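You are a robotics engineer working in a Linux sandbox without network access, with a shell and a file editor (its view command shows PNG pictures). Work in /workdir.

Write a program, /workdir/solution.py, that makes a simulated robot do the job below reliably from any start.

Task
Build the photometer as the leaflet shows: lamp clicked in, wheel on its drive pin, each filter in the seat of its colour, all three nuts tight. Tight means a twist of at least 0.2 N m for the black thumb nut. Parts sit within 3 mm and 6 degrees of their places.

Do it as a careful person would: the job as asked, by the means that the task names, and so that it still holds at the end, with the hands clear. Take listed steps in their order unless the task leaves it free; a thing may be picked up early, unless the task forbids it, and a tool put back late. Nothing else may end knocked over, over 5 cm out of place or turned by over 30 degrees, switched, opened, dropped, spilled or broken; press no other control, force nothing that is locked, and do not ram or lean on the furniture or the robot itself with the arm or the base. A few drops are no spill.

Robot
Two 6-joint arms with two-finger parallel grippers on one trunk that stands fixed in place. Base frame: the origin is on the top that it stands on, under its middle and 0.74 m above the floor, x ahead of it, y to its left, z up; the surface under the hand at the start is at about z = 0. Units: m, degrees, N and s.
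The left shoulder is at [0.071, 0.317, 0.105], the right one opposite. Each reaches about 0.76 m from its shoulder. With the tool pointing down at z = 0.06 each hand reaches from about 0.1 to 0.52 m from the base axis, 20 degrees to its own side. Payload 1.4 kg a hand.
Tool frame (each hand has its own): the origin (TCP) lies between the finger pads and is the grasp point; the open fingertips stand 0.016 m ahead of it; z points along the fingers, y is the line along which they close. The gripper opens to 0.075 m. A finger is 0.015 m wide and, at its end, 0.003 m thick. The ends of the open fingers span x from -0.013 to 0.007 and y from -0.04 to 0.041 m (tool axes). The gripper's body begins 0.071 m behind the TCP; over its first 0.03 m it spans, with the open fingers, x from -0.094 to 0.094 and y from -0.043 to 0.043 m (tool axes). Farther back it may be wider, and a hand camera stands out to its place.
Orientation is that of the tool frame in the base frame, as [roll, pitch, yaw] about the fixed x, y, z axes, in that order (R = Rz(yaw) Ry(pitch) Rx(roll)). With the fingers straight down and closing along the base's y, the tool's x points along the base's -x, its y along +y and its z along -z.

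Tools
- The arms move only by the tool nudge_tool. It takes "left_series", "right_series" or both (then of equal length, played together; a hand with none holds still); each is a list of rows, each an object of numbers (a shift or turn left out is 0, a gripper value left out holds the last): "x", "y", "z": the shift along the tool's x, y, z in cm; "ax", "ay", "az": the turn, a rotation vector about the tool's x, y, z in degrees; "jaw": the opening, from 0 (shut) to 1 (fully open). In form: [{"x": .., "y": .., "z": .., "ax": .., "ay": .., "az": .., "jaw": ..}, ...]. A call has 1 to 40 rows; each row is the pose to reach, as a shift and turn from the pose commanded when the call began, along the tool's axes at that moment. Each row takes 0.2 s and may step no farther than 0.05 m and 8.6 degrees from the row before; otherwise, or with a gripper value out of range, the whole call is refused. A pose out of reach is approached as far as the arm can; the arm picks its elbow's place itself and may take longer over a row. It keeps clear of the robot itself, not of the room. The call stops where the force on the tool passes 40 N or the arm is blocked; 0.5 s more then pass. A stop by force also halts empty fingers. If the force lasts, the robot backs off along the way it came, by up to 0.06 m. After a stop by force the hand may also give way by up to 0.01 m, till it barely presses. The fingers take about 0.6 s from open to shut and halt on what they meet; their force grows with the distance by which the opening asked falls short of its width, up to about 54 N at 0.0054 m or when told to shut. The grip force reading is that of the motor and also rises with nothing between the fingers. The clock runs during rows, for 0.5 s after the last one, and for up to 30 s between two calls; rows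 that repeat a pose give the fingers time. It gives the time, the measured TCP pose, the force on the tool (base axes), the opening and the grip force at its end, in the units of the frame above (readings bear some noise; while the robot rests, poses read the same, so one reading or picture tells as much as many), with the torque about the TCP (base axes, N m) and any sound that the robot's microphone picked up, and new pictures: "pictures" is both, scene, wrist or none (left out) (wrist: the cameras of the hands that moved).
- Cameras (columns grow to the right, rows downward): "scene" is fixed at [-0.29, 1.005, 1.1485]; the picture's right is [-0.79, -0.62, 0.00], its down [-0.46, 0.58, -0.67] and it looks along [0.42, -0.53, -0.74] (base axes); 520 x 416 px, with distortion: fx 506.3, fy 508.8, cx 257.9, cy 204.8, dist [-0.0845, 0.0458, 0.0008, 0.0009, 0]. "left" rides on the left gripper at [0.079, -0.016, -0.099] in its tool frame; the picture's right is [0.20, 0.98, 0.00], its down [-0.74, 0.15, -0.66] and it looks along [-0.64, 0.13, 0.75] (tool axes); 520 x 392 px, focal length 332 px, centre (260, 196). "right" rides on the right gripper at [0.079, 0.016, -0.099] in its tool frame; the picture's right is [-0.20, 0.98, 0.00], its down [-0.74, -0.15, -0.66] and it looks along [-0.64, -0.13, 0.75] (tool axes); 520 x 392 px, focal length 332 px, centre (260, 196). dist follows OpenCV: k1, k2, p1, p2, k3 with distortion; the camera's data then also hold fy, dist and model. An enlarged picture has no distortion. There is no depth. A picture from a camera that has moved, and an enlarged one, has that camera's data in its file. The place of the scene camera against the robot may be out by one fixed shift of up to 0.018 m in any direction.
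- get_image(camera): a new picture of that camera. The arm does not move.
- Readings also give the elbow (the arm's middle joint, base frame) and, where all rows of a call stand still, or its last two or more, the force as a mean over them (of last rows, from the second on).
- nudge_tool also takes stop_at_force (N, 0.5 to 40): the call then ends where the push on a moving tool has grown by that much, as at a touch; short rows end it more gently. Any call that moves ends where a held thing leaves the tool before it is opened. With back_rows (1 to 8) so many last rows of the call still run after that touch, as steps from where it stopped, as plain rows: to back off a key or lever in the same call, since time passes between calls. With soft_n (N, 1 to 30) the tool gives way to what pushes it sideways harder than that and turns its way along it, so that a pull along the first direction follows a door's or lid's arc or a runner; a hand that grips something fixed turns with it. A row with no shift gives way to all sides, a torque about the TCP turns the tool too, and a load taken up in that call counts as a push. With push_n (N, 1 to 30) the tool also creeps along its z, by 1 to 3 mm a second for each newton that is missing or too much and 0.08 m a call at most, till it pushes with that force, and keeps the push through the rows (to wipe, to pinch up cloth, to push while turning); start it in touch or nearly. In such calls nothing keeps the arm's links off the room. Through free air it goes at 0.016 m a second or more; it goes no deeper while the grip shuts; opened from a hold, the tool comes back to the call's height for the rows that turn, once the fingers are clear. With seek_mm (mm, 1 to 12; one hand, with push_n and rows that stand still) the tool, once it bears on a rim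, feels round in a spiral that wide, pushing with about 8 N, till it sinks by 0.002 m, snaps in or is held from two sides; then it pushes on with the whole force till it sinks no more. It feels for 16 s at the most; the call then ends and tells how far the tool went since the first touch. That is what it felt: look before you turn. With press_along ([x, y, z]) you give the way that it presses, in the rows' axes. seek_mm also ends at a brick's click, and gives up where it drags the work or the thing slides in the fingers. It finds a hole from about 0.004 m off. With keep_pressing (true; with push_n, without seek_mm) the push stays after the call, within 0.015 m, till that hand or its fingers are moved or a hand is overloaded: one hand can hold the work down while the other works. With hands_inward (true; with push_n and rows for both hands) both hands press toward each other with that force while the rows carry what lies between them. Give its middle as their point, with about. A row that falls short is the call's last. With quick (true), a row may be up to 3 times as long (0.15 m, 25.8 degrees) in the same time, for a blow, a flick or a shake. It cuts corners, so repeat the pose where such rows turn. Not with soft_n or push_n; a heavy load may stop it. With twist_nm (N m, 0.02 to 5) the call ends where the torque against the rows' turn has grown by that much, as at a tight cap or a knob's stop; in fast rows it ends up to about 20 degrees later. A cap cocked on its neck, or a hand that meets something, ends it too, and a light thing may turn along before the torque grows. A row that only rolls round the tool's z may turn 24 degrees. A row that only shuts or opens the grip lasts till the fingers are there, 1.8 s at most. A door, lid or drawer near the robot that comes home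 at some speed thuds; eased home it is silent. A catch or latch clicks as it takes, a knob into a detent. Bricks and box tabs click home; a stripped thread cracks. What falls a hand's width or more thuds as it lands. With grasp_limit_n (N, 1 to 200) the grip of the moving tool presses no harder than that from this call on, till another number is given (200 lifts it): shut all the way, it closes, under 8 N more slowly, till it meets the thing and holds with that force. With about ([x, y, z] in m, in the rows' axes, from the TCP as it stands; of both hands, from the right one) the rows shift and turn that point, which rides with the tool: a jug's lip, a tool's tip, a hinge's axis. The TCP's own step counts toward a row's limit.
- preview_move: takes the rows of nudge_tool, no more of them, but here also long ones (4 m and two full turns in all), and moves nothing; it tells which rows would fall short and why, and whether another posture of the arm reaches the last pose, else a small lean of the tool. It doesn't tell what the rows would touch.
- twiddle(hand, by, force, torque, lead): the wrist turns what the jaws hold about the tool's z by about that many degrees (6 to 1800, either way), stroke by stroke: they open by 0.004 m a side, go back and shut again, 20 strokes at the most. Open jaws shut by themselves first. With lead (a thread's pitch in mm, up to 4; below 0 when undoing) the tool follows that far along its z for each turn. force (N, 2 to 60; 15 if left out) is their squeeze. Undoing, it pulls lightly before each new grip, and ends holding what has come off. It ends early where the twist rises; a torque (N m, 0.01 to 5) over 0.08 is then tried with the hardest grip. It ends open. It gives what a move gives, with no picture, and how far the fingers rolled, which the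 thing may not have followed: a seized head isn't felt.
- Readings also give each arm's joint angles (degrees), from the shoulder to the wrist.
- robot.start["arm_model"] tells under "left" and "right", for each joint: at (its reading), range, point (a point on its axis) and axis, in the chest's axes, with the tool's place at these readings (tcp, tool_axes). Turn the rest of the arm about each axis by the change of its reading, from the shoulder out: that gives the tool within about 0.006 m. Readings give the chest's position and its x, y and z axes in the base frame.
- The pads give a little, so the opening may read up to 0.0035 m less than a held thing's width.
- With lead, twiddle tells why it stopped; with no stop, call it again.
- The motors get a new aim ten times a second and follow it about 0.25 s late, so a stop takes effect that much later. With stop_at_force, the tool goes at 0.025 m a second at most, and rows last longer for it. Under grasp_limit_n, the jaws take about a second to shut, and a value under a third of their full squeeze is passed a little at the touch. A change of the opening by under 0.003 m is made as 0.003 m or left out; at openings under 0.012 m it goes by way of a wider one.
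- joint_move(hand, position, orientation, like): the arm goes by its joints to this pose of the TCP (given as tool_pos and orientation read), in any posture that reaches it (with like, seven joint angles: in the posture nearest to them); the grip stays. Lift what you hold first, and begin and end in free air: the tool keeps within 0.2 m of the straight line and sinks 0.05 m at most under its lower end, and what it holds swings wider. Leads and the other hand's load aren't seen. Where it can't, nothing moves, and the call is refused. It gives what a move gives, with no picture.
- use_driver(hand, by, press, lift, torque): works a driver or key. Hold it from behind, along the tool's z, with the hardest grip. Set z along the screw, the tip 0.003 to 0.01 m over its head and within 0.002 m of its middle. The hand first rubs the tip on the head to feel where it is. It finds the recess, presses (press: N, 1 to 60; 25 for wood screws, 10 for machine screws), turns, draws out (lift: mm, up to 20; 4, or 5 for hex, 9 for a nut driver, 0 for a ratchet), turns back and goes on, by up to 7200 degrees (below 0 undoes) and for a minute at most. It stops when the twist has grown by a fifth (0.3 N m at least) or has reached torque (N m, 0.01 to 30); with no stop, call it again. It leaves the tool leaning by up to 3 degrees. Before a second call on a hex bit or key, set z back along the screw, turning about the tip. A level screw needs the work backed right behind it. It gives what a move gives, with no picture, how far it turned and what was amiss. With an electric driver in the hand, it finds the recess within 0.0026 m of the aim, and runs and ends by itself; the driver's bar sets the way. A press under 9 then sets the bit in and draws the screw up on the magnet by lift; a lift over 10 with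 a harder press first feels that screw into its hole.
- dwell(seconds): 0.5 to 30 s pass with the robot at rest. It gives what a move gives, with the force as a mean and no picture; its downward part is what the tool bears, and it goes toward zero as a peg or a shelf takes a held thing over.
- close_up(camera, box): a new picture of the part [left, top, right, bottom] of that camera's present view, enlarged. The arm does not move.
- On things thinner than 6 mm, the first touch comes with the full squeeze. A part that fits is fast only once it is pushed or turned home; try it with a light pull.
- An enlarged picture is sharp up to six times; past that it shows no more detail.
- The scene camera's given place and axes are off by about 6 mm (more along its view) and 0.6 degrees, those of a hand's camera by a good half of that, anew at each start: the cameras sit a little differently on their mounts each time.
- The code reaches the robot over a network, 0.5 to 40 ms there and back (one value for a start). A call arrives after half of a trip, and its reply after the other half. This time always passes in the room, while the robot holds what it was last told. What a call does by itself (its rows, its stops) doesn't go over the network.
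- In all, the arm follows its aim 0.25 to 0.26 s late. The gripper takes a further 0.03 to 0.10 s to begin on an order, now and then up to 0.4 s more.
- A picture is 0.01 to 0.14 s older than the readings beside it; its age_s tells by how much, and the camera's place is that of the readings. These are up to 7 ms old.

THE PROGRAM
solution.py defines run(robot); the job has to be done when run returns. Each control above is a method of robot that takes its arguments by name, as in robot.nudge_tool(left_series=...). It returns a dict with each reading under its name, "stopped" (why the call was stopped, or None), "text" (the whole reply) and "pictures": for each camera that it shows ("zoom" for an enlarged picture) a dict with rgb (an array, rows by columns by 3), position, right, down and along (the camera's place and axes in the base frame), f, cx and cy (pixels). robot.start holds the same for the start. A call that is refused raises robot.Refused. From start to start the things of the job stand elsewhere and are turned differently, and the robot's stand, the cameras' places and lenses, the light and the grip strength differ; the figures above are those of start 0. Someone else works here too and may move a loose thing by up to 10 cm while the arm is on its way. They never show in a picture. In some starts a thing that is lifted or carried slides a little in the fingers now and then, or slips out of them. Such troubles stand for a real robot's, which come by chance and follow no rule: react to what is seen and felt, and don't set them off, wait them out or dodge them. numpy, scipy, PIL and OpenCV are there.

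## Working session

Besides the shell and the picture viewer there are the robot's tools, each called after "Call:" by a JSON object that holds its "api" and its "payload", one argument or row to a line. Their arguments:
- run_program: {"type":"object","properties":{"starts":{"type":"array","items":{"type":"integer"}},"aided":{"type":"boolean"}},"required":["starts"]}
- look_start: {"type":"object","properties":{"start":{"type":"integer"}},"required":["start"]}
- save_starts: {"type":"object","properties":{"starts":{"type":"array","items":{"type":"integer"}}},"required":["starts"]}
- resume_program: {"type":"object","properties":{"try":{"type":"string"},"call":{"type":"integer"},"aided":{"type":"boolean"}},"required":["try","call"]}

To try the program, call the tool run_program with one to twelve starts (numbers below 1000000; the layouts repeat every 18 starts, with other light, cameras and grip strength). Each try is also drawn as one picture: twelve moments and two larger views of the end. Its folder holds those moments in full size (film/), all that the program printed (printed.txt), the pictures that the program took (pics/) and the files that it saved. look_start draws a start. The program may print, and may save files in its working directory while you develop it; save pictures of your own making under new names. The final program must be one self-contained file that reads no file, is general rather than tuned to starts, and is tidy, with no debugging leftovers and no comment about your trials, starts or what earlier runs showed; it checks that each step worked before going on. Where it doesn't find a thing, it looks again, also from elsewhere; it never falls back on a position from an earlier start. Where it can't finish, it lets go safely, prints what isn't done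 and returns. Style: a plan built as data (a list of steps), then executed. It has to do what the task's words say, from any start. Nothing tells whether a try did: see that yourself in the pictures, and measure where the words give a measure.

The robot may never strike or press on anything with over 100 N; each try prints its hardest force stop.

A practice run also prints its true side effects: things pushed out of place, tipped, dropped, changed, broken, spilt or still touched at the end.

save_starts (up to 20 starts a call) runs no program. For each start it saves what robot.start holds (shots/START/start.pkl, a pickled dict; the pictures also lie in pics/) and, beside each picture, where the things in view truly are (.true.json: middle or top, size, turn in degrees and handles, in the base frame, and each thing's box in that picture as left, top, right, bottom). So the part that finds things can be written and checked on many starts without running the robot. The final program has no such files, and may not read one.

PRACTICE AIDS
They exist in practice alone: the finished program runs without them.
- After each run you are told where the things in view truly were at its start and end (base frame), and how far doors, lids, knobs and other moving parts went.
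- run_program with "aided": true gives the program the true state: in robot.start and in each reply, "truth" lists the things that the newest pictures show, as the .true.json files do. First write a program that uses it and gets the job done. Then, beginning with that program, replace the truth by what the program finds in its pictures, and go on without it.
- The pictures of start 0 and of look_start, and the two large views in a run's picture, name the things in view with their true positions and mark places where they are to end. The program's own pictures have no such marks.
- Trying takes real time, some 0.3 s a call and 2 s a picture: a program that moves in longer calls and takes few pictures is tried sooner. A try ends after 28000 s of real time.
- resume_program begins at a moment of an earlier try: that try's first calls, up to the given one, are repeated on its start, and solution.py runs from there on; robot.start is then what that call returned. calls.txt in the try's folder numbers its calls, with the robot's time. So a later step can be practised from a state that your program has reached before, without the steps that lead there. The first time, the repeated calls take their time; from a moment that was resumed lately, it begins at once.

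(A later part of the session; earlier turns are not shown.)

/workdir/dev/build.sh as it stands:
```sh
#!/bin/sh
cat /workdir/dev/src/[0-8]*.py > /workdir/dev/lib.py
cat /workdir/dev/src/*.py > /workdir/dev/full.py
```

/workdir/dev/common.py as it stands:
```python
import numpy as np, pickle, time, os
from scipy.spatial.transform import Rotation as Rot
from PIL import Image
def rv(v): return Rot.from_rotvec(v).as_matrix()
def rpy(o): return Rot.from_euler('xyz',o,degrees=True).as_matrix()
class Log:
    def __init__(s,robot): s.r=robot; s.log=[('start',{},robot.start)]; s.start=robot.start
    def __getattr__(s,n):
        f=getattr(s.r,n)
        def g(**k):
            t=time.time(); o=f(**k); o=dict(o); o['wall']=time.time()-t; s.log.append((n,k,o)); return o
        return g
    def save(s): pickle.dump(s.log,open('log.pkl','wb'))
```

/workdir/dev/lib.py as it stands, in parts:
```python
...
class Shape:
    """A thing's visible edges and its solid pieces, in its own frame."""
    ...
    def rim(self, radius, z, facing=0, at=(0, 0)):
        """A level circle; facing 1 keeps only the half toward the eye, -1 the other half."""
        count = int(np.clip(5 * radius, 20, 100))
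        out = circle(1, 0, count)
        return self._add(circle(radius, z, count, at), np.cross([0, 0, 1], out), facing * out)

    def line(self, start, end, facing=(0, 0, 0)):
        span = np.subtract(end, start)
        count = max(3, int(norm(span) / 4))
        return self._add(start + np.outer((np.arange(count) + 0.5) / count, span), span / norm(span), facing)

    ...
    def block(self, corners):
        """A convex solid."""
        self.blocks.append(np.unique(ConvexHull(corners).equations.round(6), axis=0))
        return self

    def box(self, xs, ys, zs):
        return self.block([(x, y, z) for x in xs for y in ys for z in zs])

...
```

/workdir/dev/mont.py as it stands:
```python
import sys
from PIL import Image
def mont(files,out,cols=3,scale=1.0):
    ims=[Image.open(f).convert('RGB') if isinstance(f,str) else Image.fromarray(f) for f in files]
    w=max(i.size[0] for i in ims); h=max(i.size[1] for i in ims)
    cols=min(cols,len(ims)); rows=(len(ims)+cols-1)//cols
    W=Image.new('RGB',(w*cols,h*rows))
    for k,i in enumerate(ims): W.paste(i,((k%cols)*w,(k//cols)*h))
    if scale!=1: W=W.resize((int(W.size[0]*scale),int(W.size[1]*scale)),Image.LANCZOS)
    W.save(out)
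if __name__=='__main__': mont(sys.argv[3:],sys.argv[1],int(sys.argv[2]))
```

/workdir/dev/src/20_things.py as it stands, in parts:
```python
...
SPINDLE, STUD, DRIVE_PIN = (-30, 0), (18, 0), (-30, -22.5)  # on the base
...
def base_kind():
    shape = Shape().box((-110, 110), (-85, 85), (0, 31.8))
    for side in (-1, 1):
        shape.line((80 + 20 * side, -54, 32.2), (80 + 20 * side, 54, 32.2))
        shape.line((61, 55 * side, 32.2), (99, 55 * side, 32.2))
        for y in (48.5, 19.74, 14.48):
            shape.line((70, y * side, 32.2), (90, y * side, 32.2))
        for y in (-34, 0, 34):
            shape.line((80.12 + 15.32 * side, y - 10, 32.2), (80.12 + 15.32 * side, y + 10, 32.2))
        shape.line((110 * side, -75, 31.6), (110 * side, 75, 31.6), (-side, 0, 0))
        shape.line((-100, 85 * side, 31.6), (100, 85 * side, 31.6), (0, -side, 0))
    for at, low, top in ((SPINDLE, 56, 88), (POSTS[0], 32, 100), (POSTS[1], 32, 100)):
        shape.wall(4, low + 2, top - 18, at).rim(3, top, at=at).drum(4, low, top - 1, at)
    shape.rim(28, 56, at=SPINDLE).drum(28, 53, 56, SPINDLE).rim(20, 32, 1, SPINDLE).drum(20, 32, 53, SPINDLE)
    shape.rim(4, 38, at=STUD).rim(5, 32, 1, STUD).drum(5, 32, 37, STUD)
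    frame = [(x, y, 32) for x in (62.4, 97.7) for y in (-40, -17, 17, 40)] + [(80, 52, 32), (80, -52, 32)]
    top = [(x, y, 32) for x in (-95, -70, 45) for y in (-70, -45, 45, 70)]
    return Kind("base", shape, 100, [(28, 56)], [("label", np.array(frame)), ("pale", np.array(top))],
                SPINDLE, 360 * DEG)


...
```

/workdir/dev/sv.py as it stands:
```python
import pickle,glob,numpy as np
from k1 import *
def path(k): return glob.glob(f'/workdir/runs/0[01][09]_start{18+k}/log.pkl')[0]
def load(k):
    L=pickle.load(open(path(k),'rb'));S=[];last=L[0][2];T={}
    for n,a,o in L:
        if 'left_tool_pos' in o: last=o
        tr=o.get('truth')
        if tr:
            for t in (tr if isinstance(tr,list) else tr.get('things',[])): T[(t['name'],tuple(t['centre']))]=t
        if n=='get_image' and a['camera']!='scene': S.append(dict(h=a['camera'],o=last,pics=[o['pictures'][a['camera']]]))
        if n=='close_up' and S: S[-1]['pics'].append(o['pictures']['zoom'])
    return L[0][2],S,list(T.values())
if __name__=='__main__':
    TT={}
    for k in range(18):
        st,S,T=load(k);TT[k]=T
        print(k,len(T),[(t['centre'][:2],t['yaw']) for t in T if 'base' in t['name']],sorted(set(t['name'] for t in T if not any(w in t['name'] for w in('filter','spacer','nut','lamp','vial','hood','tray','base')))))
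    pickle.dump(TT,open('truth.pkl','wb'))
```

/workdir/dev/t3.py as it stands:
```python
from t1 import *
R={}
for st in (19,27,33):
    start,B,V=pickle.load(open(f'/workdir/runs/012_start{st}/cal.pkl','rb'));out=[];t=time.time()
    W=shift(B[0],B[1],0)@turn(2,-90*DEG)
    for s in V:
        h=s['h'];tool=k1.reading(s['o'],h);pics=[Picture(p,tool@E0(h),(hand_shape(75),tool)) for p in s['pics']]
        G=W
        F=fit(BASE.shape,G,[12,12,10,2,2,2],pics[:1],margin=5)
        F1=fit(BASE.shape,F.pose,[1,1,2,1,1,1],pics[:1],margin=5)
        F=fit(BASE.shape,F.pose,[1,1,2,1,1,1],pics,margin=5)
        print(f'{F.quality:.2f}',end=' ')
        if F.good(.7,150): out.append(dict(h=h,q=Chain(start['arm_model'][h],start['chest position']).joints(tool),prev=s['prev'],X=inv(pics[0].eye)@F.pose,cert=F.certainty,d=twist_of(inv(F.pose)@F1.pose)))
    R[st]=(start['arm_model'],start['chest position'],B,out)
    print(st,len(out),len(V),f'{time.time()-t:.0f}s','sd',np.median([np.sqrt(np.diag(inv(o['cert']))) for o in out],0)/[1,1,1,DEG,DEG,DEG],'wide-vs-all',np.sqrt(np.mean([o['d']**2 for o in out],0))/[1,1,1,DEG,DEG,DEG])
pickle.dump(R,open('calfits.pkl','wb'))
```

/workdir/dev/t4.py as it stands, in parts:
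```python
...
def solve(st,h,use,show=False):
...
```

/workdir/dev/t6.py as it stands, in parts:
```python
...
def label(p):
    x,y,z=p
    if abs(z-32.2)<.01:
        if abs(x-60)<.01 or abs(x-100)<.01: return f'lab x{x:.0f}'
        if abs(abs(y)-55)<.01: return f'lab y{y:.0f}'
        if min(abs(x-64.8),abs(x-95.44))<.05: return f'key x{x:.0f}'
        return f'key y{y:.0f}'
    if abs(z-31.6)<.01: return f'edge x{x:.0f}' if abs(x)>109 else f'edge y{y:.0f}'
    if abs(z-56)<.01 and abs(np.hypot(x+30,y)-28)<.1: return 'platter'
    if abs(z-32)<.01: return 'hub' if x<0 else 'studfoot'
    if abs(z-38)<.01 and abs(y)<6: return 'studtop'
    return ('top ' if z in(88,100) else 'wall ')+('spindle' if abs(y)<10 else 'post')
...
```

```bash
cd /workdir; cat solution.py; ls runs; ls start0/pics shots | head -40
```

```text
import sys; sys.path.insert(0,'/workdir/dev')
from t1 import *
from common import Log
BY=[200,-100,50,200,0,-100,250,0,-300,-100,-200,200,-100,300,-100,0,200,200]
def run(robot):
    r=Log(robot);t0=time.time();out=[]
    try:
        C={h:Chain(r.start['arm_model'][h],r.start['chest position']) for h in('left','right')}
        last=[r.start]
        def now(h): return C[h].joints(k1.reading(last[0],h))
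        def swing(h,g):
            n=2
            while True:
                T=C[h].pose(np.linspace(now(h),g,n+1));D=twist_of(inv(T[:-1])@T[1:])
                if max(norm(D[:,:3],axis=1).max()/46,norm(D[:,3:],axis=1).max()/DEG/8.3)<=1: break
                n+=1
            rows=[dict(zip(['x','y','z','ax','ay','az'],map(float,np.r_[d[:3]/10,d[3:]/DEG]))) for d in twist_of(inv(T[0])@T[1:])]
            o=last[0]=r.nudge_tool(**{h+'_series':rows})
            if o['stopped'] or 'reach' in o['text'] or 'meet' in o['text']: print(h,o['stopped'],[l for l in o['text'].split('\n') if 'reach' in l or 'meet' in l])
        M={'left':np.array([-1,1,1,1,-1,-1])*DEG,'right':DEG}
        for h in C: swing(h,np.r_[now(h)[0],np.array([-10,75,85,0,0])*DEG]);swing(h,M[h]*np.array([-50,-10,75,80,0,60]))
        wy=[t['centre'][1] for t in r.start['truth'] if 'wheel' in t['name']]
        T=pickle.load(open('/workdir/dev/truth.pkl','rb'))
        names={(t['name'],tuple(t['centre'])) for t in r.start['truth']}
        k=max(T,key=lambda k:len(names&{(t['name'],tuple(t['centre'])) for t in T[k]}))
        B=np.array([285 if k in(6,7) else 335,BY[k],40]);rng=np.random.default_rng(k)
        for h in C:
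            n=40000
            W=shift(*(B+rng.uniform([-200,-200,115],[100,200,300],(n,3))).T)@turn(2,rng.uniform(-np.pi,np.pi,n))@turn(1,np.pi-rng.uniform(-5,35,n)*DEG)@turn(0,rng.uniform(-20,20,n)*DEG)
            q=C[h].joints(W);ok=((q>JOINT_LOW+.06)&(q<JOINT_HIGH-.06)).all(1)
            E=W@E0(h);c=carried(inv(E),B[None]*1.)[:,0];u=c[:,:2]/c[:,2:]*332
            ok&=(abs(u[:,0])<90)&(u[:,1]>-150)&(u[:,1]<-60)&(c[:,2]<380)&(c[:,2]>0)&(E[:,2,3]>200)&(norm(E[:,:2,3],axis=1)>170)&(W[:,0,3]<B[0]+70)
            Q=q[ok][:16];print(h,ok.sum())
            if not len(Q): continue
            Q=Q[np.argsort(Q[:,5])]
            swing(h,np.r_[Q[0,0],np.array([-10,75,80,0])*DEG,Q[0,5]])
            for g in Q:
                q0=now(h);swing(h,g);trace=[now(h)]
                for _ in range(6):
                    last[0]=r.dwell(seconds=.5);trace.append(now(h))
                    if abs(trace[-1]-trace[-2]).max()<.02*DEG: break
                pics=[r.get_image(camera=h)['pictures'][h]]+[r.close_up(camera=h,box=b)['pictures']['zoom'] for b in([60,0,260,150],[260,0,460,150])]
                out.append(dict(h=h,prev=q0,goal=g,trace=np.array(trace),o=last[0],pics=pics))
            swing(h,np.r_[now(h)[0],np.array([-10,75,80,0,0])*DEG]);swing(h,M[h]*np.array([-50,-10,75,80,0,60]))
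        print('wall',time.time()-t0)
    finally: pickle.dump((r.start,B,out),open('cal.pkl','wb'))
002_start1
003_start7
004_start7
005_start7
006_start7
007_start7
008_start7
009_start18
009_start19
009_start20
009_start21
009_start22
009_start23
010_start24
010_start25
010_start26
010_start27
010_start28
010_start29
010_start30
010_start31
010_start32
010_start33
010_start34
010_start35
011_start19
011_start22
011_start26
011_start27
011_start33
012_start19
012_start27
012_start33
shots:
0
1
10
11
12
13
14
15
16
17
2
3
4
5
6
7
8
9

start0/pics:
000_left.json
000_left.png
000_right.json
000_right.png
000_scene.json
000_scene.png
```

View /workdir/start0/pics/000_scene.png

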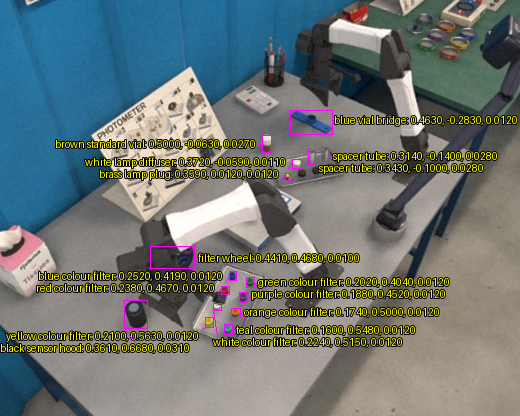

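```bash
cd /workdir/dev; python3 -c "
import pickle,numpy as np
T=pickle.load(open('truth.pkl','rb'))
print(T[0][0])
for k in range(18):
    def f(w): return ' '.join('(%.0f,%.0f)'%(1000*t['centre'][0],1000*t['centre'][1]) for t in T[k] if w in t['name'])
    F=np.array([t['centre'][:2] for t in T[k] if 'colour filter' in t['name']])*1000
    print(k,'filt',F.min(0).round(),F.max(0).round(),'wheel',f('wheel'),'bridge',f('vial bridge'),'hood',f('hood'),'vial',f('standard'),'plug',f('plug'),'dif',f('diffuser'),'sp',f('spacer'),'nut',f('nut'))
print(set(t['name'] for k in T for t in T[k]))
"; cat /workdir/runs/012_start19/printed.txt | head -20; ls /workdir/runs/012_start19
```

```text
{'name': 'white lamp diffuser', 'centre': [0.372, -0.059, 0.011], 'size': [0.026, 0.026, 0.014], 'yaw': -126.0, 'tilt': 0, 'foot_top_z': [0.004, 0.019]}
0 filt [160. 404.] [252. 563.] wheel (441,468) bridge (463,-283) hood (361,668) vial (500,-63) plug (359,12) dif (372,-59) sp (343,-100) (314,-140) nut (330,-29)
1 filt [236.  69.] [291. 220.] wheel (438,147) bridge (421,-309) hood (136,68) vial (486,-372) plug (171,-324) dif (241,-338) sp (269,-380) (296,-422) nut 
2 filt [242. 226.] [303. 379.] wheel (448,318) bridge (221,-389) hood (161,418) vial (477,-15) plug (320,-135) dif (336,-205) sp (309,-247) (281,-289) nut 
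3 filt [227. 420.] [291. 574.] wheel (443,450) bridge (541,-21) hood (490,622) vial (407,-213) plug (138,18) dif (191,-30) sp (193,-80) (195,-130) nut (139,-32) (141,-82)
4 filt [244. 190.] [296. 340.] wheel (460,253) bridge (591,-277) hood (216,435) vial (473,-198) plug (264,-207) dif (319,-253) sp (326,-353) (323,-303) nut (267,-257) (271,-307) (274,-357)
5 filt [140.  65.] [206. 219.] wheel (381,118) bridge (441,-344) hood (450,313) vial (536,-397) plug (222,-335) dif (285,-370) sp (298,-419) (311,-467) nut (235,-383) (248,-432) (260,-480)
6 filt [ 81. 445.] [196. 602.] wheel (449,474) bridge (441,105) hood (364,600) vial (82,147) plug (259,16) dif (281,-53) sp (257,-97) (233,-141) nut (235,-28)
7 filt [164. 186.] [241. 343.] wheel (419,363) bridge (439,14) hood (162,438) vial (404,-113) plug (213,-207) dif (281,-233) sp (300,-279) (320,-325) nut 
8 filt [ 120. -117.] [232.  41.] wheel (396,-76) bridge (126,-560) hood (450,62) vial (543,-602) plug (293,-507) dif (338,-563) sp (332,-612) (327,-662) nut (287,-556) (281,-606) (275,-656)
9 filt [220.  84.] [276. 235.] wheel (447,248) bridge (494,-376) hood (278,366) vial (130,-397) plug (249,-305) dif (302,-354) sp (303,-404) (304,-454) nut (250,-355) (251,-405) (252,-455)
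10 filt [ 114. -111.] [183.  44.] wheel (422,63) bridge (477,-443) hood (320,245) vial (44,-457) plug (240,-409) dif (308,-434) sp (327,-480) (347,-526) nut 
11 filt [184. 410.] [273. 568.] wheel (477,452) bridge (433,-6) hood (478,606) vial (545,-110) plug (105,49) dif (162,4) sp (167,-46) (172,-95) nut (110,-1)
12 filt [230.  93.] [308. 250.] wheel (468,182) bridge (513,-539) hood (224,375) vial (98,-466) plug (280,-287) dif (342,-323) sp (354,-372) (366,-420) nut (291,-336)
13 filt [265. 516.] [326. 669.] wheel (475,738) bridge (490,183) hood (124,456) vial (516,-139) plug (138,83) dif (206,59) sp (227,13) (247,-32) nut (159,37)
14 filt [247.  74.] [305. 226.] wheel (445,105) bridge (94,-123) hood (189,320) vial (498,-500) plug (244,-302) dif (299,-348) sp (302,-398) (306,-448) nut (247,-352) (250,-402) (254,-452)
15 filt [265. 212.] [321. 363.] wheel (517,367) bridge (484,-319) hood (510,56) vial (183,-247) plug (264,-221) dif (324,-262) sp (332,-311) (340,-361) nut (272,-270) (280,-320) (288,-369)
16 filt [168. 374.] [230. 527.] wheel (431,447) bridge (432,1) hood (498,247) vial (112,20) plug (223,20) dif (278,-26) sp (281,-76) (284,-126) nut (232,-129)
17 filt [197. 396.] [259. 549.] wheel (403,460) bridge (109,31) hood (317,682) vial (466,78) plug (259,-14) dif (311,-64) sp (311,-114) (311,-164) nut 
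{'pencil', 'brass lamp plug', 'white lamp diffuser', 'spacer tube', 'blue vial bridge', 'black thumb nut', 'white colour filter', 'filter wheel', 'steel parts tray', 'purple colour filter', 'green colour filter', 'leaflet', 'red colour filter', 'pen', 'brown standard vial', 'black sensor hood', 'photometer base', 'tissue box', 'teal colour filter', 'yellow colour filter', 'orange colour filter', 'blue colour filter'}
left 246
right 349
wall 240.76712799072266
cal.pkl
calls.txt
film
film.png
pics
printed.txt
solution.py
```

```bash
cd /workdir/dev; python3 -c "
from sv import *
from mont import mont
st,S,T=load(0)
mont([s['pics'][0]['rgb'] for s in S],'/workdir/v/a.png',4,0.9)
print(st['text'][:1500])
print(st.keys())
"
```

```text
time_s: 0.0
left_tool_pos: [0.2135, 0.6161, 0.1162]
left_orientation: [179.7, -0.3, -179.5]
left_wrist_force: [0.0, 0.7, -0.5]
left_ft_torque: [-0.01, -0.01, -0.02]
left_opening: 0.075
left_grasp_force: 0.1
left_joint angles: [-57.9, 22.3, 0.0, 79.9, 77.7, 90.4, -57.4]
left_elbow: [0.1238, 0.4019, 0.349]
right_tool_pos: [0.3986, -0.2972, 0.1307]
right_orientation: [179.6, 0.3, 179.6]
right_wrist_force: [-1.1, -0.6, -0.1]
right_ft_torque: [0.01, 0.0, -0.03]
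right_opening: 0.075
right_grasp_force: 0.0
right_joint angles: [0.2, 24.8, 0.0, 72.9, 82.0, 89.7, 0.6]
right_elbow: [0.1909, -0.2991, 0.345]
chest position: [-0.0002, 0.0001, 0.105]
chest axes: [[1.0, 0.0, 0.0], [0.0, 1.0, 0.0], [0.0, 0.0, 1.0]]
dict_keys(['stopped', 'text', 'time_s', 'left_tool_pos', 'left_orientation', 'left_wrist_force', 'left_ft_torque', 'left_opening', 'left_grasp_force', 'left_joint angles', 'left_elbow', 'right_tool_pos', 'right_orientation', 'right_wrist_force', 'right_ft_torque', 'right_opening', 'right_grasp_force', 'right_joint angles', 'right_elbow', 'chest position', 'chest axes', 'truth', 'pictures', 'arm_model'])
```

View /workdir/v/a.png

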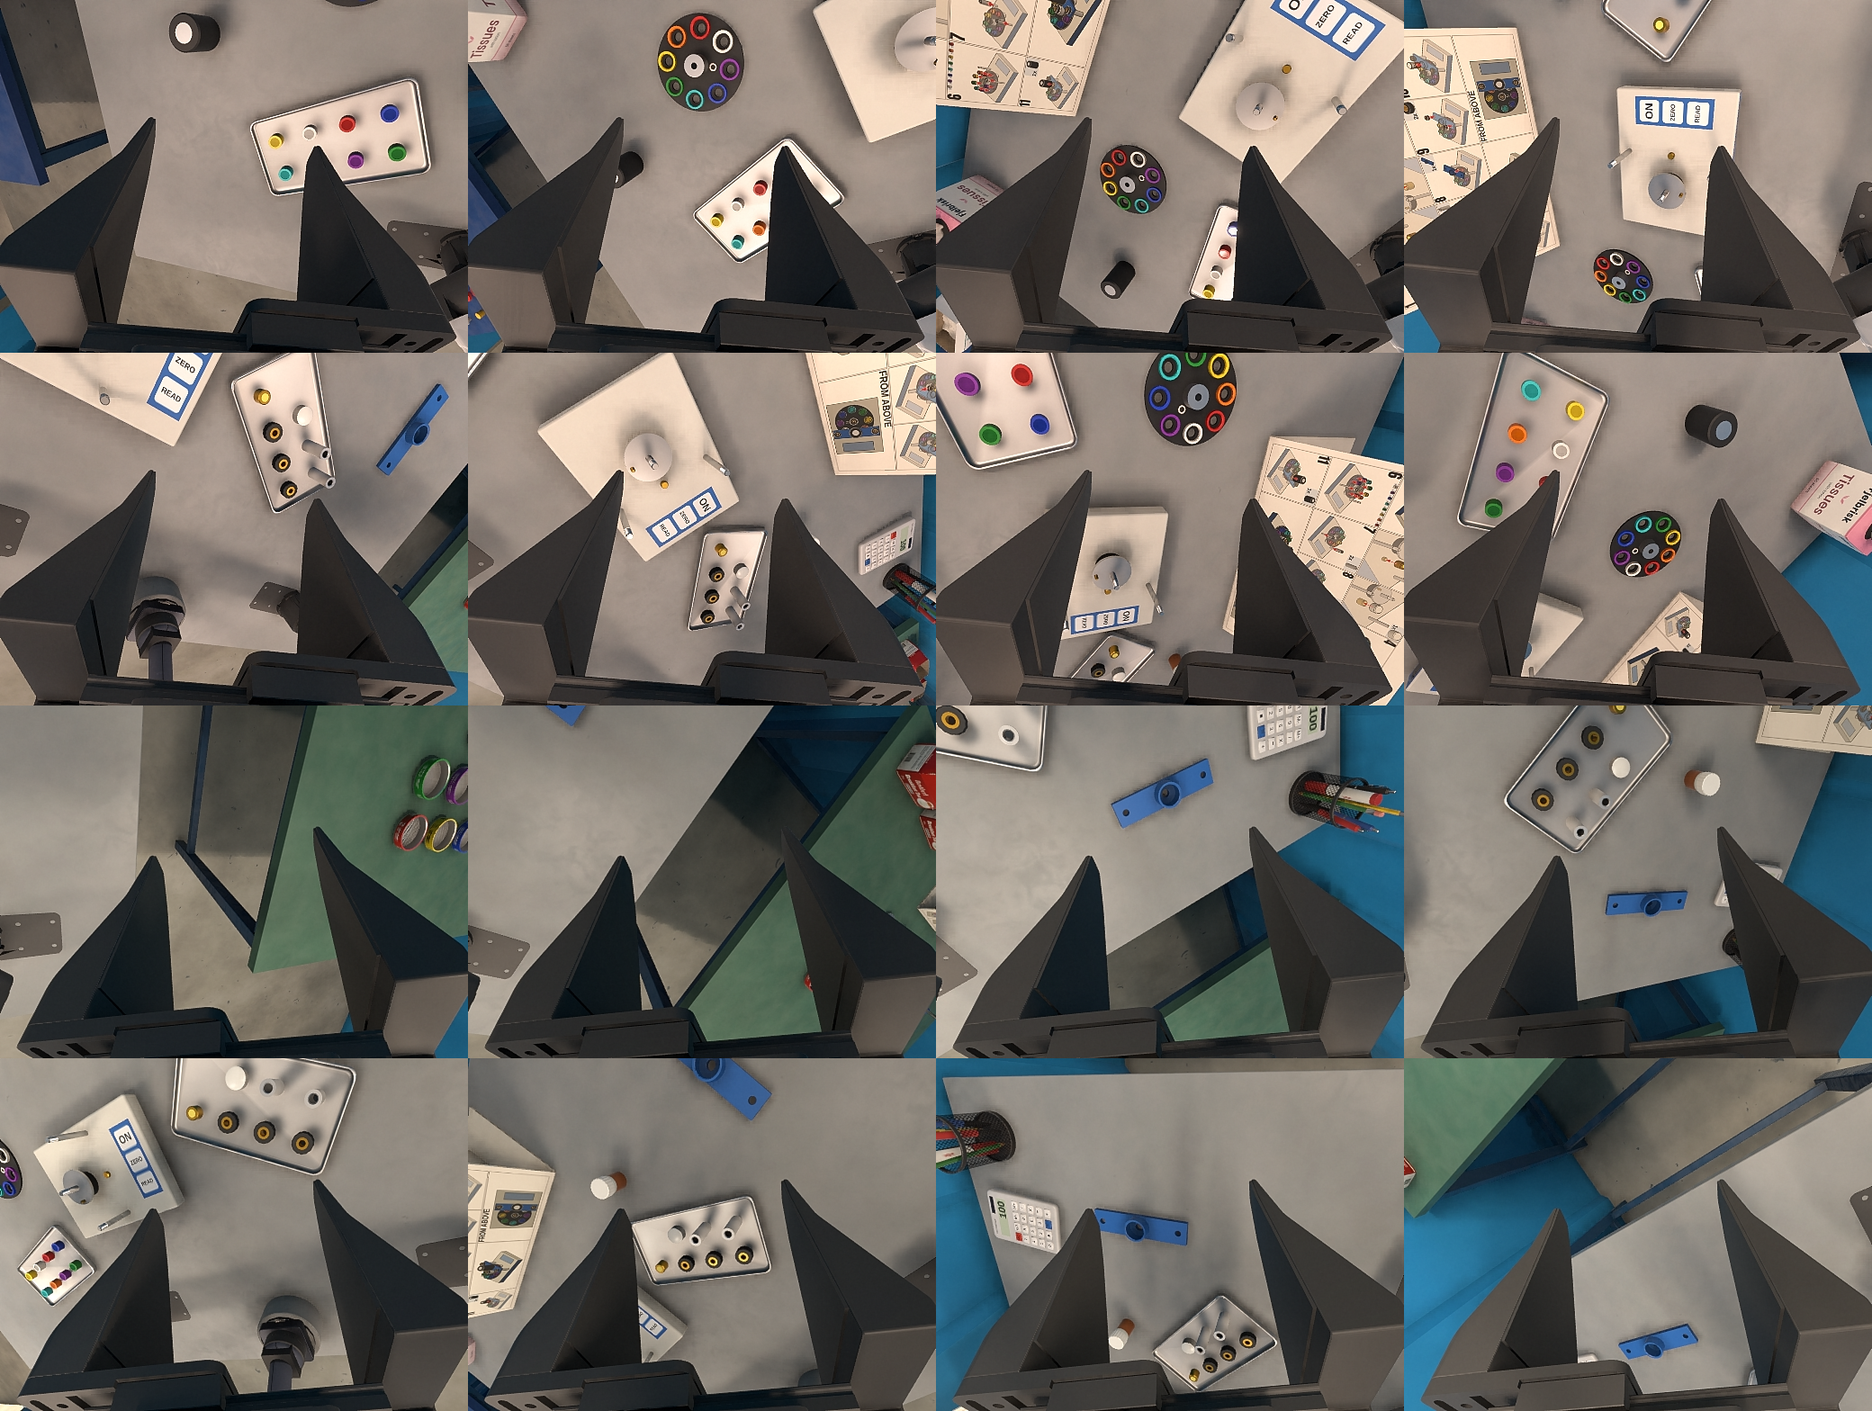

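```bash
cd /workdir/dev; python3 t6.py; python3 - <<'E'
from t1 import *
start,B,V=pickle.load(open(f'/workdir/runs/012_start19/cal.pkl','rb'))
start2,B,V2=pickle.load(open(f'/workdir/runs/012_start27/cal.pkl','rb'))
mont([p['rgb'] for s in (V[3],V2[20]) for p in s['pics']],'/workdir/v/a.png',3,1)
E
```

```text
edge x-110           0.51 +-0.41 (1530)   0.45 +-0.39 (1047)
edge x110           -1.10 +-0.46 (1422)  -1.07 +-0.44 (529)
edge y-85            0.72 +-0.57 (1029)   0.26 +-0.40 (543)
edge y85            -0.65 +-0.50 (3733)  -0.39 +-0.36 (2510)
hub near            -0.27 +-0.23 (3802)  -0.11 +-0.17 (3691)
key x65             -0.05 +-0.17 (1035)  -0.01 +-0.10 (844)
key x95              0.08 +-0.19 (823)   0.06 +-0.11 (561)
key y-14            -0.19 +-0.14 (317)  -0.08 +-0.07 (246)
key y-20             0.05 +-0.11 (314)  -0.02 +-0.08 (248)
key y-48            -0.23 +-0.19 (257)  -0.19 +-0.12 (199)
key y14              0.11 +-0.13 (326)  -0.00 +-0.12 (256)
key y20             -0.10 +-0.14 (318)  -0.02 +-0.10 (253)
key y48              0.25 +-0.28 (343)   0.13 +-0.23 (237)
lab x100            -0.03 +-0.30 (1429)  -0.01 +-0.10 (912)
lab x60              0.21 +-0.18 (1918)   0.12 +-0.12 (1599)
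lab y-55             0.08 +-0.17 (448)  -0.04 +-0.11 (341)
lab y55              0.05 +-0.26 (629)   0.18 +-0.21 (395)
platter far          0.05 +-0.22 (4387)   0.13 +-0.18 (3655)
platter near        -0.02 +-0.21 (4175)   0.02 +-0.10 (3977)
studfoot near       -0.31 +-0.16 (717)  -0.08 +-0.11 (714)
studtop far         -0.13 +-0.30 (813)   0.06 +-0.23 (776)
studtop near        -0.34 +-0.78 (714)  -0.07 +-0.16 (679)
top post far        -0.16 +-0.69 (1581)  -0.05 +-0.33 (800)
top post near        0.37 +-0.79 (1558)   0.05 +-0.34 (788)
top spindle far     -0.26 +-0.35 (819)  -0.01 +-0.18 (581)
top spindle near     0.64 +-0.81 (817)  -0.08 +-0.21 (580)
wall post           -0.01 +-0.36 (6636)  -0.01 +-0.18 (5005)
wall spindle        -0.03 +-0.65 (1432)   0.02 +-0.14 (1237)
```

View /workdir/v/a.png

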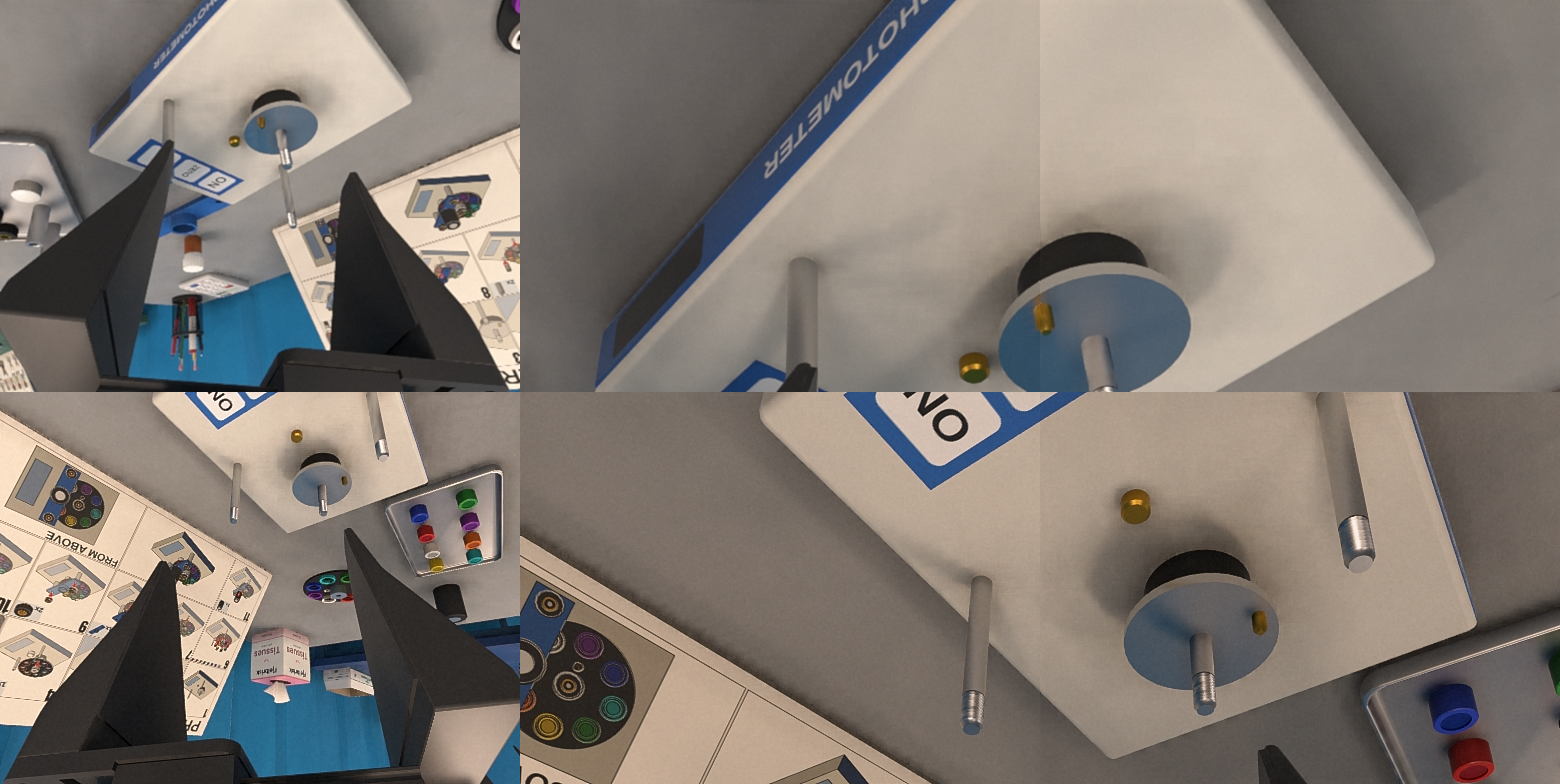

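```bash
cd /workdir/dev; python3 - <<'E'
s=open('src/20_things.py').read()
s=s.replace('''    shape = Shape().box((-110, 110), (-85, 85), (0, 31.8))
''','''    shape = Shape().block([(x * (110 - inset), y * (85 - inset), z) for x in (-1, 1) for y in (-1, 1)
                           for z, inset in ((0, 0), (28, 0), (31.8, 4))])
''')
s=s.replace("shape.line((80 + 20 * side, -54, 32.2), (80 + 20 * side, 54, 32.2))","shape.line((80.05 + 19.95 * side, -54, 32.2), (80.05 + 19.95 * side, 54, 32.2))")
s=s.replace("(48.5, 19.74, 14.48)","(48.65, 19.74, 14.52)")
s=s.replace("shape.line((110 * side, -75, 31.6), (110 * side, 75, 31.6), (-side, 0, 0))","shape.line((109.6 * side, -75, 30.4), (109.6 * side, 75, 30.4), (-side, 0, 0))")
s=s.replace("shape.line((-100, 85 * side, 31.6), (100, 85 * side, 31.6), (0, -side, 0))","shape.line((-100, 84.6 * side, 30.4), (100, 84.6 * side, 30.4), (0, -side, 0))")
s=s.replace(".rim(3, top, at=at)",".rim(3, top, -1, at)").replace(".rim(20, 32, 1, SPINDLE)",".rim(19.85, 32, 1, SPINDLE)").replace("shape.rim(4, 38, at=STUD).rim(5, 32, 1, STUD)","shape.rim(4, 38, -1, STUD).rim(4.85, 32, 1, STUD)")
open('src/20_things.py','w').write(s)
s=open('t6.py').read().replace('abs(z-31.6)','abs(z-30.4)').replace("abs(x-60)<.01","abs(x-60.1)<.01")
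open('t6.py','w').write(s)
E
sh build.sh; python3 t3.py | sed 's/\(0\.[0-9][0-9] \)\{5,\}//'; python3 t6.py; python3 t4.py
```

```text
19 32 32 10s sd [0.07 0.05 0.06 0.04 0.03 0.02] wide-vs-all [0.27 0.18 0.2  0.05 0.06 0.04]
27 32 32 10s sd [0.07 0.05 0.07 0.03 0.03 0.02] wide-vs-all [0.28 0.15 0.24 0.05 0.06 0.04]
33 32 32 10s sd [0.07 0.05 0.07 0.03 0.03 0.02] wide-vs-all [0.28 0.21 0.27 0.07 0.07 0.04]
edge x-110          -0.02 +-0.13 (1533)   0.04 +-0.09 (1065)
edge x110            0.05 +-0.28 (1430)  -0.06 +-0.17 (813)
edge y-85            0.08 +-0.11 (1027)   0.10 +-0.07 (744)
edge y85            -0.15 +-0.17 (3720)  -0.05 +-0.09 (2717)
hub near            -0.14 +-0.14 (3747)   0.02 +-0.06 (3646)
key x65             -0.05 +-0.11 (1034)  -0.01 +-0.06 (843)
key x95              0.07 +-0.19 (822)   0.06 +-0.08 (559)
key y-15            -0.13 +-0.11 (317)  -0.02 +-0.05 (245)
key y-20             0.11 +-0.09 (314)   0.01 +-0.04 (248)
key y-49            -0.03 +-0.10 (258)   0.01 +-0.05 (197)
key y15              0.08 +-0.11 (325)   0.00 +-0.06 (255)
key y20             -0.09 +-0.10 (318)   0.00 +-0.07 (253)
key y49              0.08 +-0.12 (343)   0.01 +-0.09 (234)
lab x100            -0.04 +-0.22 (1426)  -0.01 +-0.08 (907)
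lab x60              0.12 +-0.15 (1917)   0.03 +-0.08 (1590)
lab y-55             0.16 +-0.12 (450)   0.03 +-0.04 (341)
lab y55             -0.07 +-0.13 (631)   0.10 +-0.10 (398)
platter far         -0.09 +-0.16 (4388)   0.02 +-0.07 (3656)
platter near        -0.09 +-0.18 (4175)  -0.03 +-0.05 (3974)
studfoot near       -0.17 +-0.12 (683)   0.05 +-0.06 (678)
studtop far         -0.16 +-0.27 (742)   0.04 +-0.21 (711)
top post far        -0.13 +-0.35 (1481)  -0.04 +-0.17 (843)
top spindle far     -0.25 +-0.27 (759)  -0.01 +-0.09 (546)
wall post           -0.03 +-0.28 (6626)  -0.01 +-0.12 (4984)
wall spindle        -0.06 +-0.63 (1431)   0.02 +-0.13 (1230)
[] [0.75 0.8  0.91 0.2  0.21 0.14]
['mount'] [0.57 0.53 0.54 0.13 0.14 0.12]
['flex'] [0.7  0.73 0.78 0.19 0.17 0.13]
['gsign'] [0.68 0.8  0.8  0.19 0.18 0.13]
['dirn'] [0.62 0.73 0.82 0.19 0.18 0.13]
['gain'] [0.71 0.75 0.8  0.19 0.17 0.12]
['link'] [0.76 0.74 0.84 0.19 0.2  0.14]
['flex', 'dirn'] [0.58 0.68 0.73 0.18 0.16 0.12]
['flex', 'gsign'] [0.68 0.72 0.75 0.18 0.17 0.13]
['flex', 'gsign', 'dirn'] [0.58 0.67 0.71 0.18 0.16 0.12]
19 left 16 {'off': [0.25, 0.72, 0.25, 2.58, -0.41, -2.91], 'E': [-2.89, -3.06, -2.12, -0.0, 0.38, 0.36], 'base': [-4.03, -3.12, 0.52], 'flex': [0.0, 0.01, -0.15, 0.45, 0.75, 0.0], 'gsign': [-0.0, 0.08, 0.03, 0.28, 0.02, -0.02], 'dirn': [-0.09, 0.0, 0.07, 0.05, -0.07, 0.06]}
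19 right 16 {'off': [-0.61, -0.95, 1.51, 1.38, -2.58, 0.25], 'E': [-0.31, 0.25, 2.95, -0.07, -0.27, -0.21], 'base': [-8.89, 5.22, 0.13], 'flex': [0.0, 0.03, -0.07, 0.26, -0.68, -0.08], 'gsign': [0.0, 0.41, 0.17, 0.07, 0.02, 0.0], 'dirn': [-0.06, -0.03, 0.04, 0.04, -0.09, -0.16]}
27 left 16 {'off': [0.59, 0.34, 0.75, 3.22, 0.6, 0.76], 'E': [-2.85, -1.1, 1.08, 0.06, -0.19, -0.01], 'base': [-9.46, -3.21, 0.62], 'flex': [-0.0, 0.01, -0.1, 0.25, -0.1, 0.19], 'gsign': [-0.0, 0.04, 0.08, 0.36, 0.05, 0.03], 'dirn': [-0.04, -0.05, -0.02, -0.02, -0.0, -0.13]}
27 right 16 {'off': [0.16, -0.32, -1.07, -2.87, -0.29, 3.83], 'E': [2.93, -2.81, -0.56, -0.26, -0.05, -0.04], 'base': [15.86, 4.37, 0.51], 'flex': [0.0, 0.02, 0.14, -0.03, 0.96, -0.02], 'gsign': [-0.0, 0.16, -0.12, -0.32, -0.02, 0.06], 'dirn': [-0.07, 0.01, -0.04, -0.07, -0.08, -0.03]}
33 left 16 {'off': [-0.61, 0.07, -0.75, -1.85, -1.82, 1.94], 'E': [2.3, 1.21, -4.07, 0.0, 0.05, 0.01], 'base': [11.79, 1.6, -0.24], 'flex': [-0.0, 0.03, 0.08, 0.19, 0.76, -0.0], 'gsign': [0.0, 0.01, -0.08, -0.32, 0.05, -0.06], 'dirn': [-0.02, -0.01, 0.02, -0.03, -0.04, 0.02]}
33 right 16 {'off': [0.18, 0.21, -2.1, -1.73, -1.0, -4.48], 'E': [2.13, 0.82, -5.36, 0.13, -0.14, -0.4], 'base': [8.44, 0.2, 0.71], 'flex': [-0.0, 0.01, 0.39, -0.09, -0.26, 0.04], 'gsign': [-0.0, 0.02, -0.23, -0.19, 0.08, 0.04], 'dirn': [0.01, -0.02, 0.04, -0.1, -0.04, -0.03]}
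```

```bash
cd /workdir/dev; python3 - <<'E'
from t4 import *
b=['off','E','base','mount']
for use in(b,b+['flex'],b+['gsign'],b+['dirn'],b+['gain'],b+['link'],b+['flex','dirn'],b+['gsign','dirn'],b+['flex','gsign','dirn']):
    r=np.vstack([solve(st,h,use)[0] for st in R for h in('left','right')]);print(use[3:],np.sqrt((r**2).mean(0)))
for st in (19,27,33):
    for h in('left','right'): solve(st,h,b+['dirn','gsign'],True)
E
```

```text
['mount'] [0.57 0.53 0.54 0.13 0.14 0.12]
['mount', 'flex'] [0.52 0.48 0.37 0.11 0.1  0.11]
['mount', 'gsign'] [0.52 0.49 0.3  0.11 0.09 0.11]
['mount', 'dirn'] [0.43 0.45 0.47 0.13 0.12 0.11]
['mount', 'gain'] [0.54 0.47 0.44 0.11 0.11 0.1 ]
['mount', 'link'] [0.56 0.49 0.47 0.13 0.14 0.12]
['mount', 'flex', 'dirn'] [0.4  0.4  0.29 0.11 0.09 0.1 ]
['mount', 'gsign', 'dirn'] [0.41 0.4  0.24 0.1  0.08 0.1 ]
['mount', 'flex', 'gsign', 'dirn'] [0.4  0.38 0.2  0.1  0.08 0.1 ]
19 left 16 {'off': [0.33, 0.94, -0.5, 3.01, 0.05, -3.3], 'E': [-2.26, -0.02, -4.83, 0.04, 0.28, 0.23], 'base': [-7.46, -2.17, 0.83], 'mount': [2.24, -0.98, -0.11], 'gsign': [-0.0, 0.1, -0.06, 0.33, 0.05, -0.03], 'dirn': [-0.08, -0.02, 0.03, -0.0, -0.1, 0.01]}
19 right 16 {'off': [-0.63, -0.21, 0.46, 2.12, -2.82, 0.43], 'E': [-0.82, -0.21, 3.31, -0.05, -0.22, -0.13], 'base': [-10.71, 5.7, -0.04], 'mount': [-0.5, -0.76, 0.02], 'gsign': [0.0, 0.44, 0.05, 0.11, 0.01, -0.01], 'dirn': [-0.07, 0.0, 0.03, 0.01, -0.11, -0.13]}
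27 left 16 {'off': [0.67, 0.56, -0.21, 3.77, 1.11, 0.24], 'E': [-2.23, -1.3, 0.97, 0.08, -0.23, -0.09], 'base': [-11.71, -4.4, 1.0], 'mount': [1.38, -0.75, -0.37], 'gsign': [-0.0, 0.06, -0.02, 0.42, 0.08, 0.07], 'dirn': [-0.05, -0.04, 0.01, -0.01, -0.01, -0.1]}
27 right 16 {'off': [0.12, -0.17, -0.39, -3.02, -0.61, 4.24], 'E': [2.52, -1.56, -1.7, -0.33, 0.03, 0.06], 'base': [14.75, 6.59, 0.23], 'mount': [1.0, -0.47, 0.55], 'gsign': [0.0, 0.33, -0.04, -0.34, 0.03, 0.08], 'dirn': [-0.07, -0.03, -0.01, -0.04, -0.09, -0.02]}
33 left 16 {'off': [-0.52, 0.57, -0.22, -2.04, -1.41, 1.58], 'E': [2.45, 2.54, -5.1, 0.06, -0.03, -0.07], 'base': [9.25, 0.29, 0.06], 'mount': [-1.64, -0.82, -0.24], 'gsign': [-0.0, 0.06, -0.02, -0.22, 0.08, -0.02], 'dirn': [-0.04, -0.01, -0.02, -0.03, -0.09, -0.04]}
33 right 16 {'off': [-0.06, 0.61, 0.12, -2.05, -1.94, -4.09], 'E': [2.03, 2.95, -7.68, 0.15, -0.16, -0.39], 'base': [3.93, 2.23, 0.45], 'mount': [-1.0, -1.22, 0.54], 'gsign': [-0.0, 0.07, 0.01, -0.23, 0.06, 0.1], 'dirn': [0.04, -0.02, -0.02, -0.03, -0.02, -0.0]}
```

```bash
cd /workdir/dev; python3 - <<'E'
from t1 import *
M={}
for k in range(18):
    st,S,T=load(k)
    for h in('left','right'):
        P=[s['pics'][0] for s in S if s['h']==h]
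        M[k,h]=dict(P[0],rgb=np.sort([p['rgb'] for p in P],0)[-2])
pickle.dump(M,open('maximg.pkl','wb'))
ims=[]
for key in((0,'left'),(0,'right'),(5,'left'),(9,'right')):
    im=M[key]['rgb'][90:392,20:500];im=(255*(im/255.)**.6).astype(np.uint8);ims.append(cv2.resize(im,None,fx=2,fy=2,interpolation=cv2.INTER_CUBIC))
mont(ims,'/workdir/v/a.png',2,1)
E
```

```text
(no output)
```

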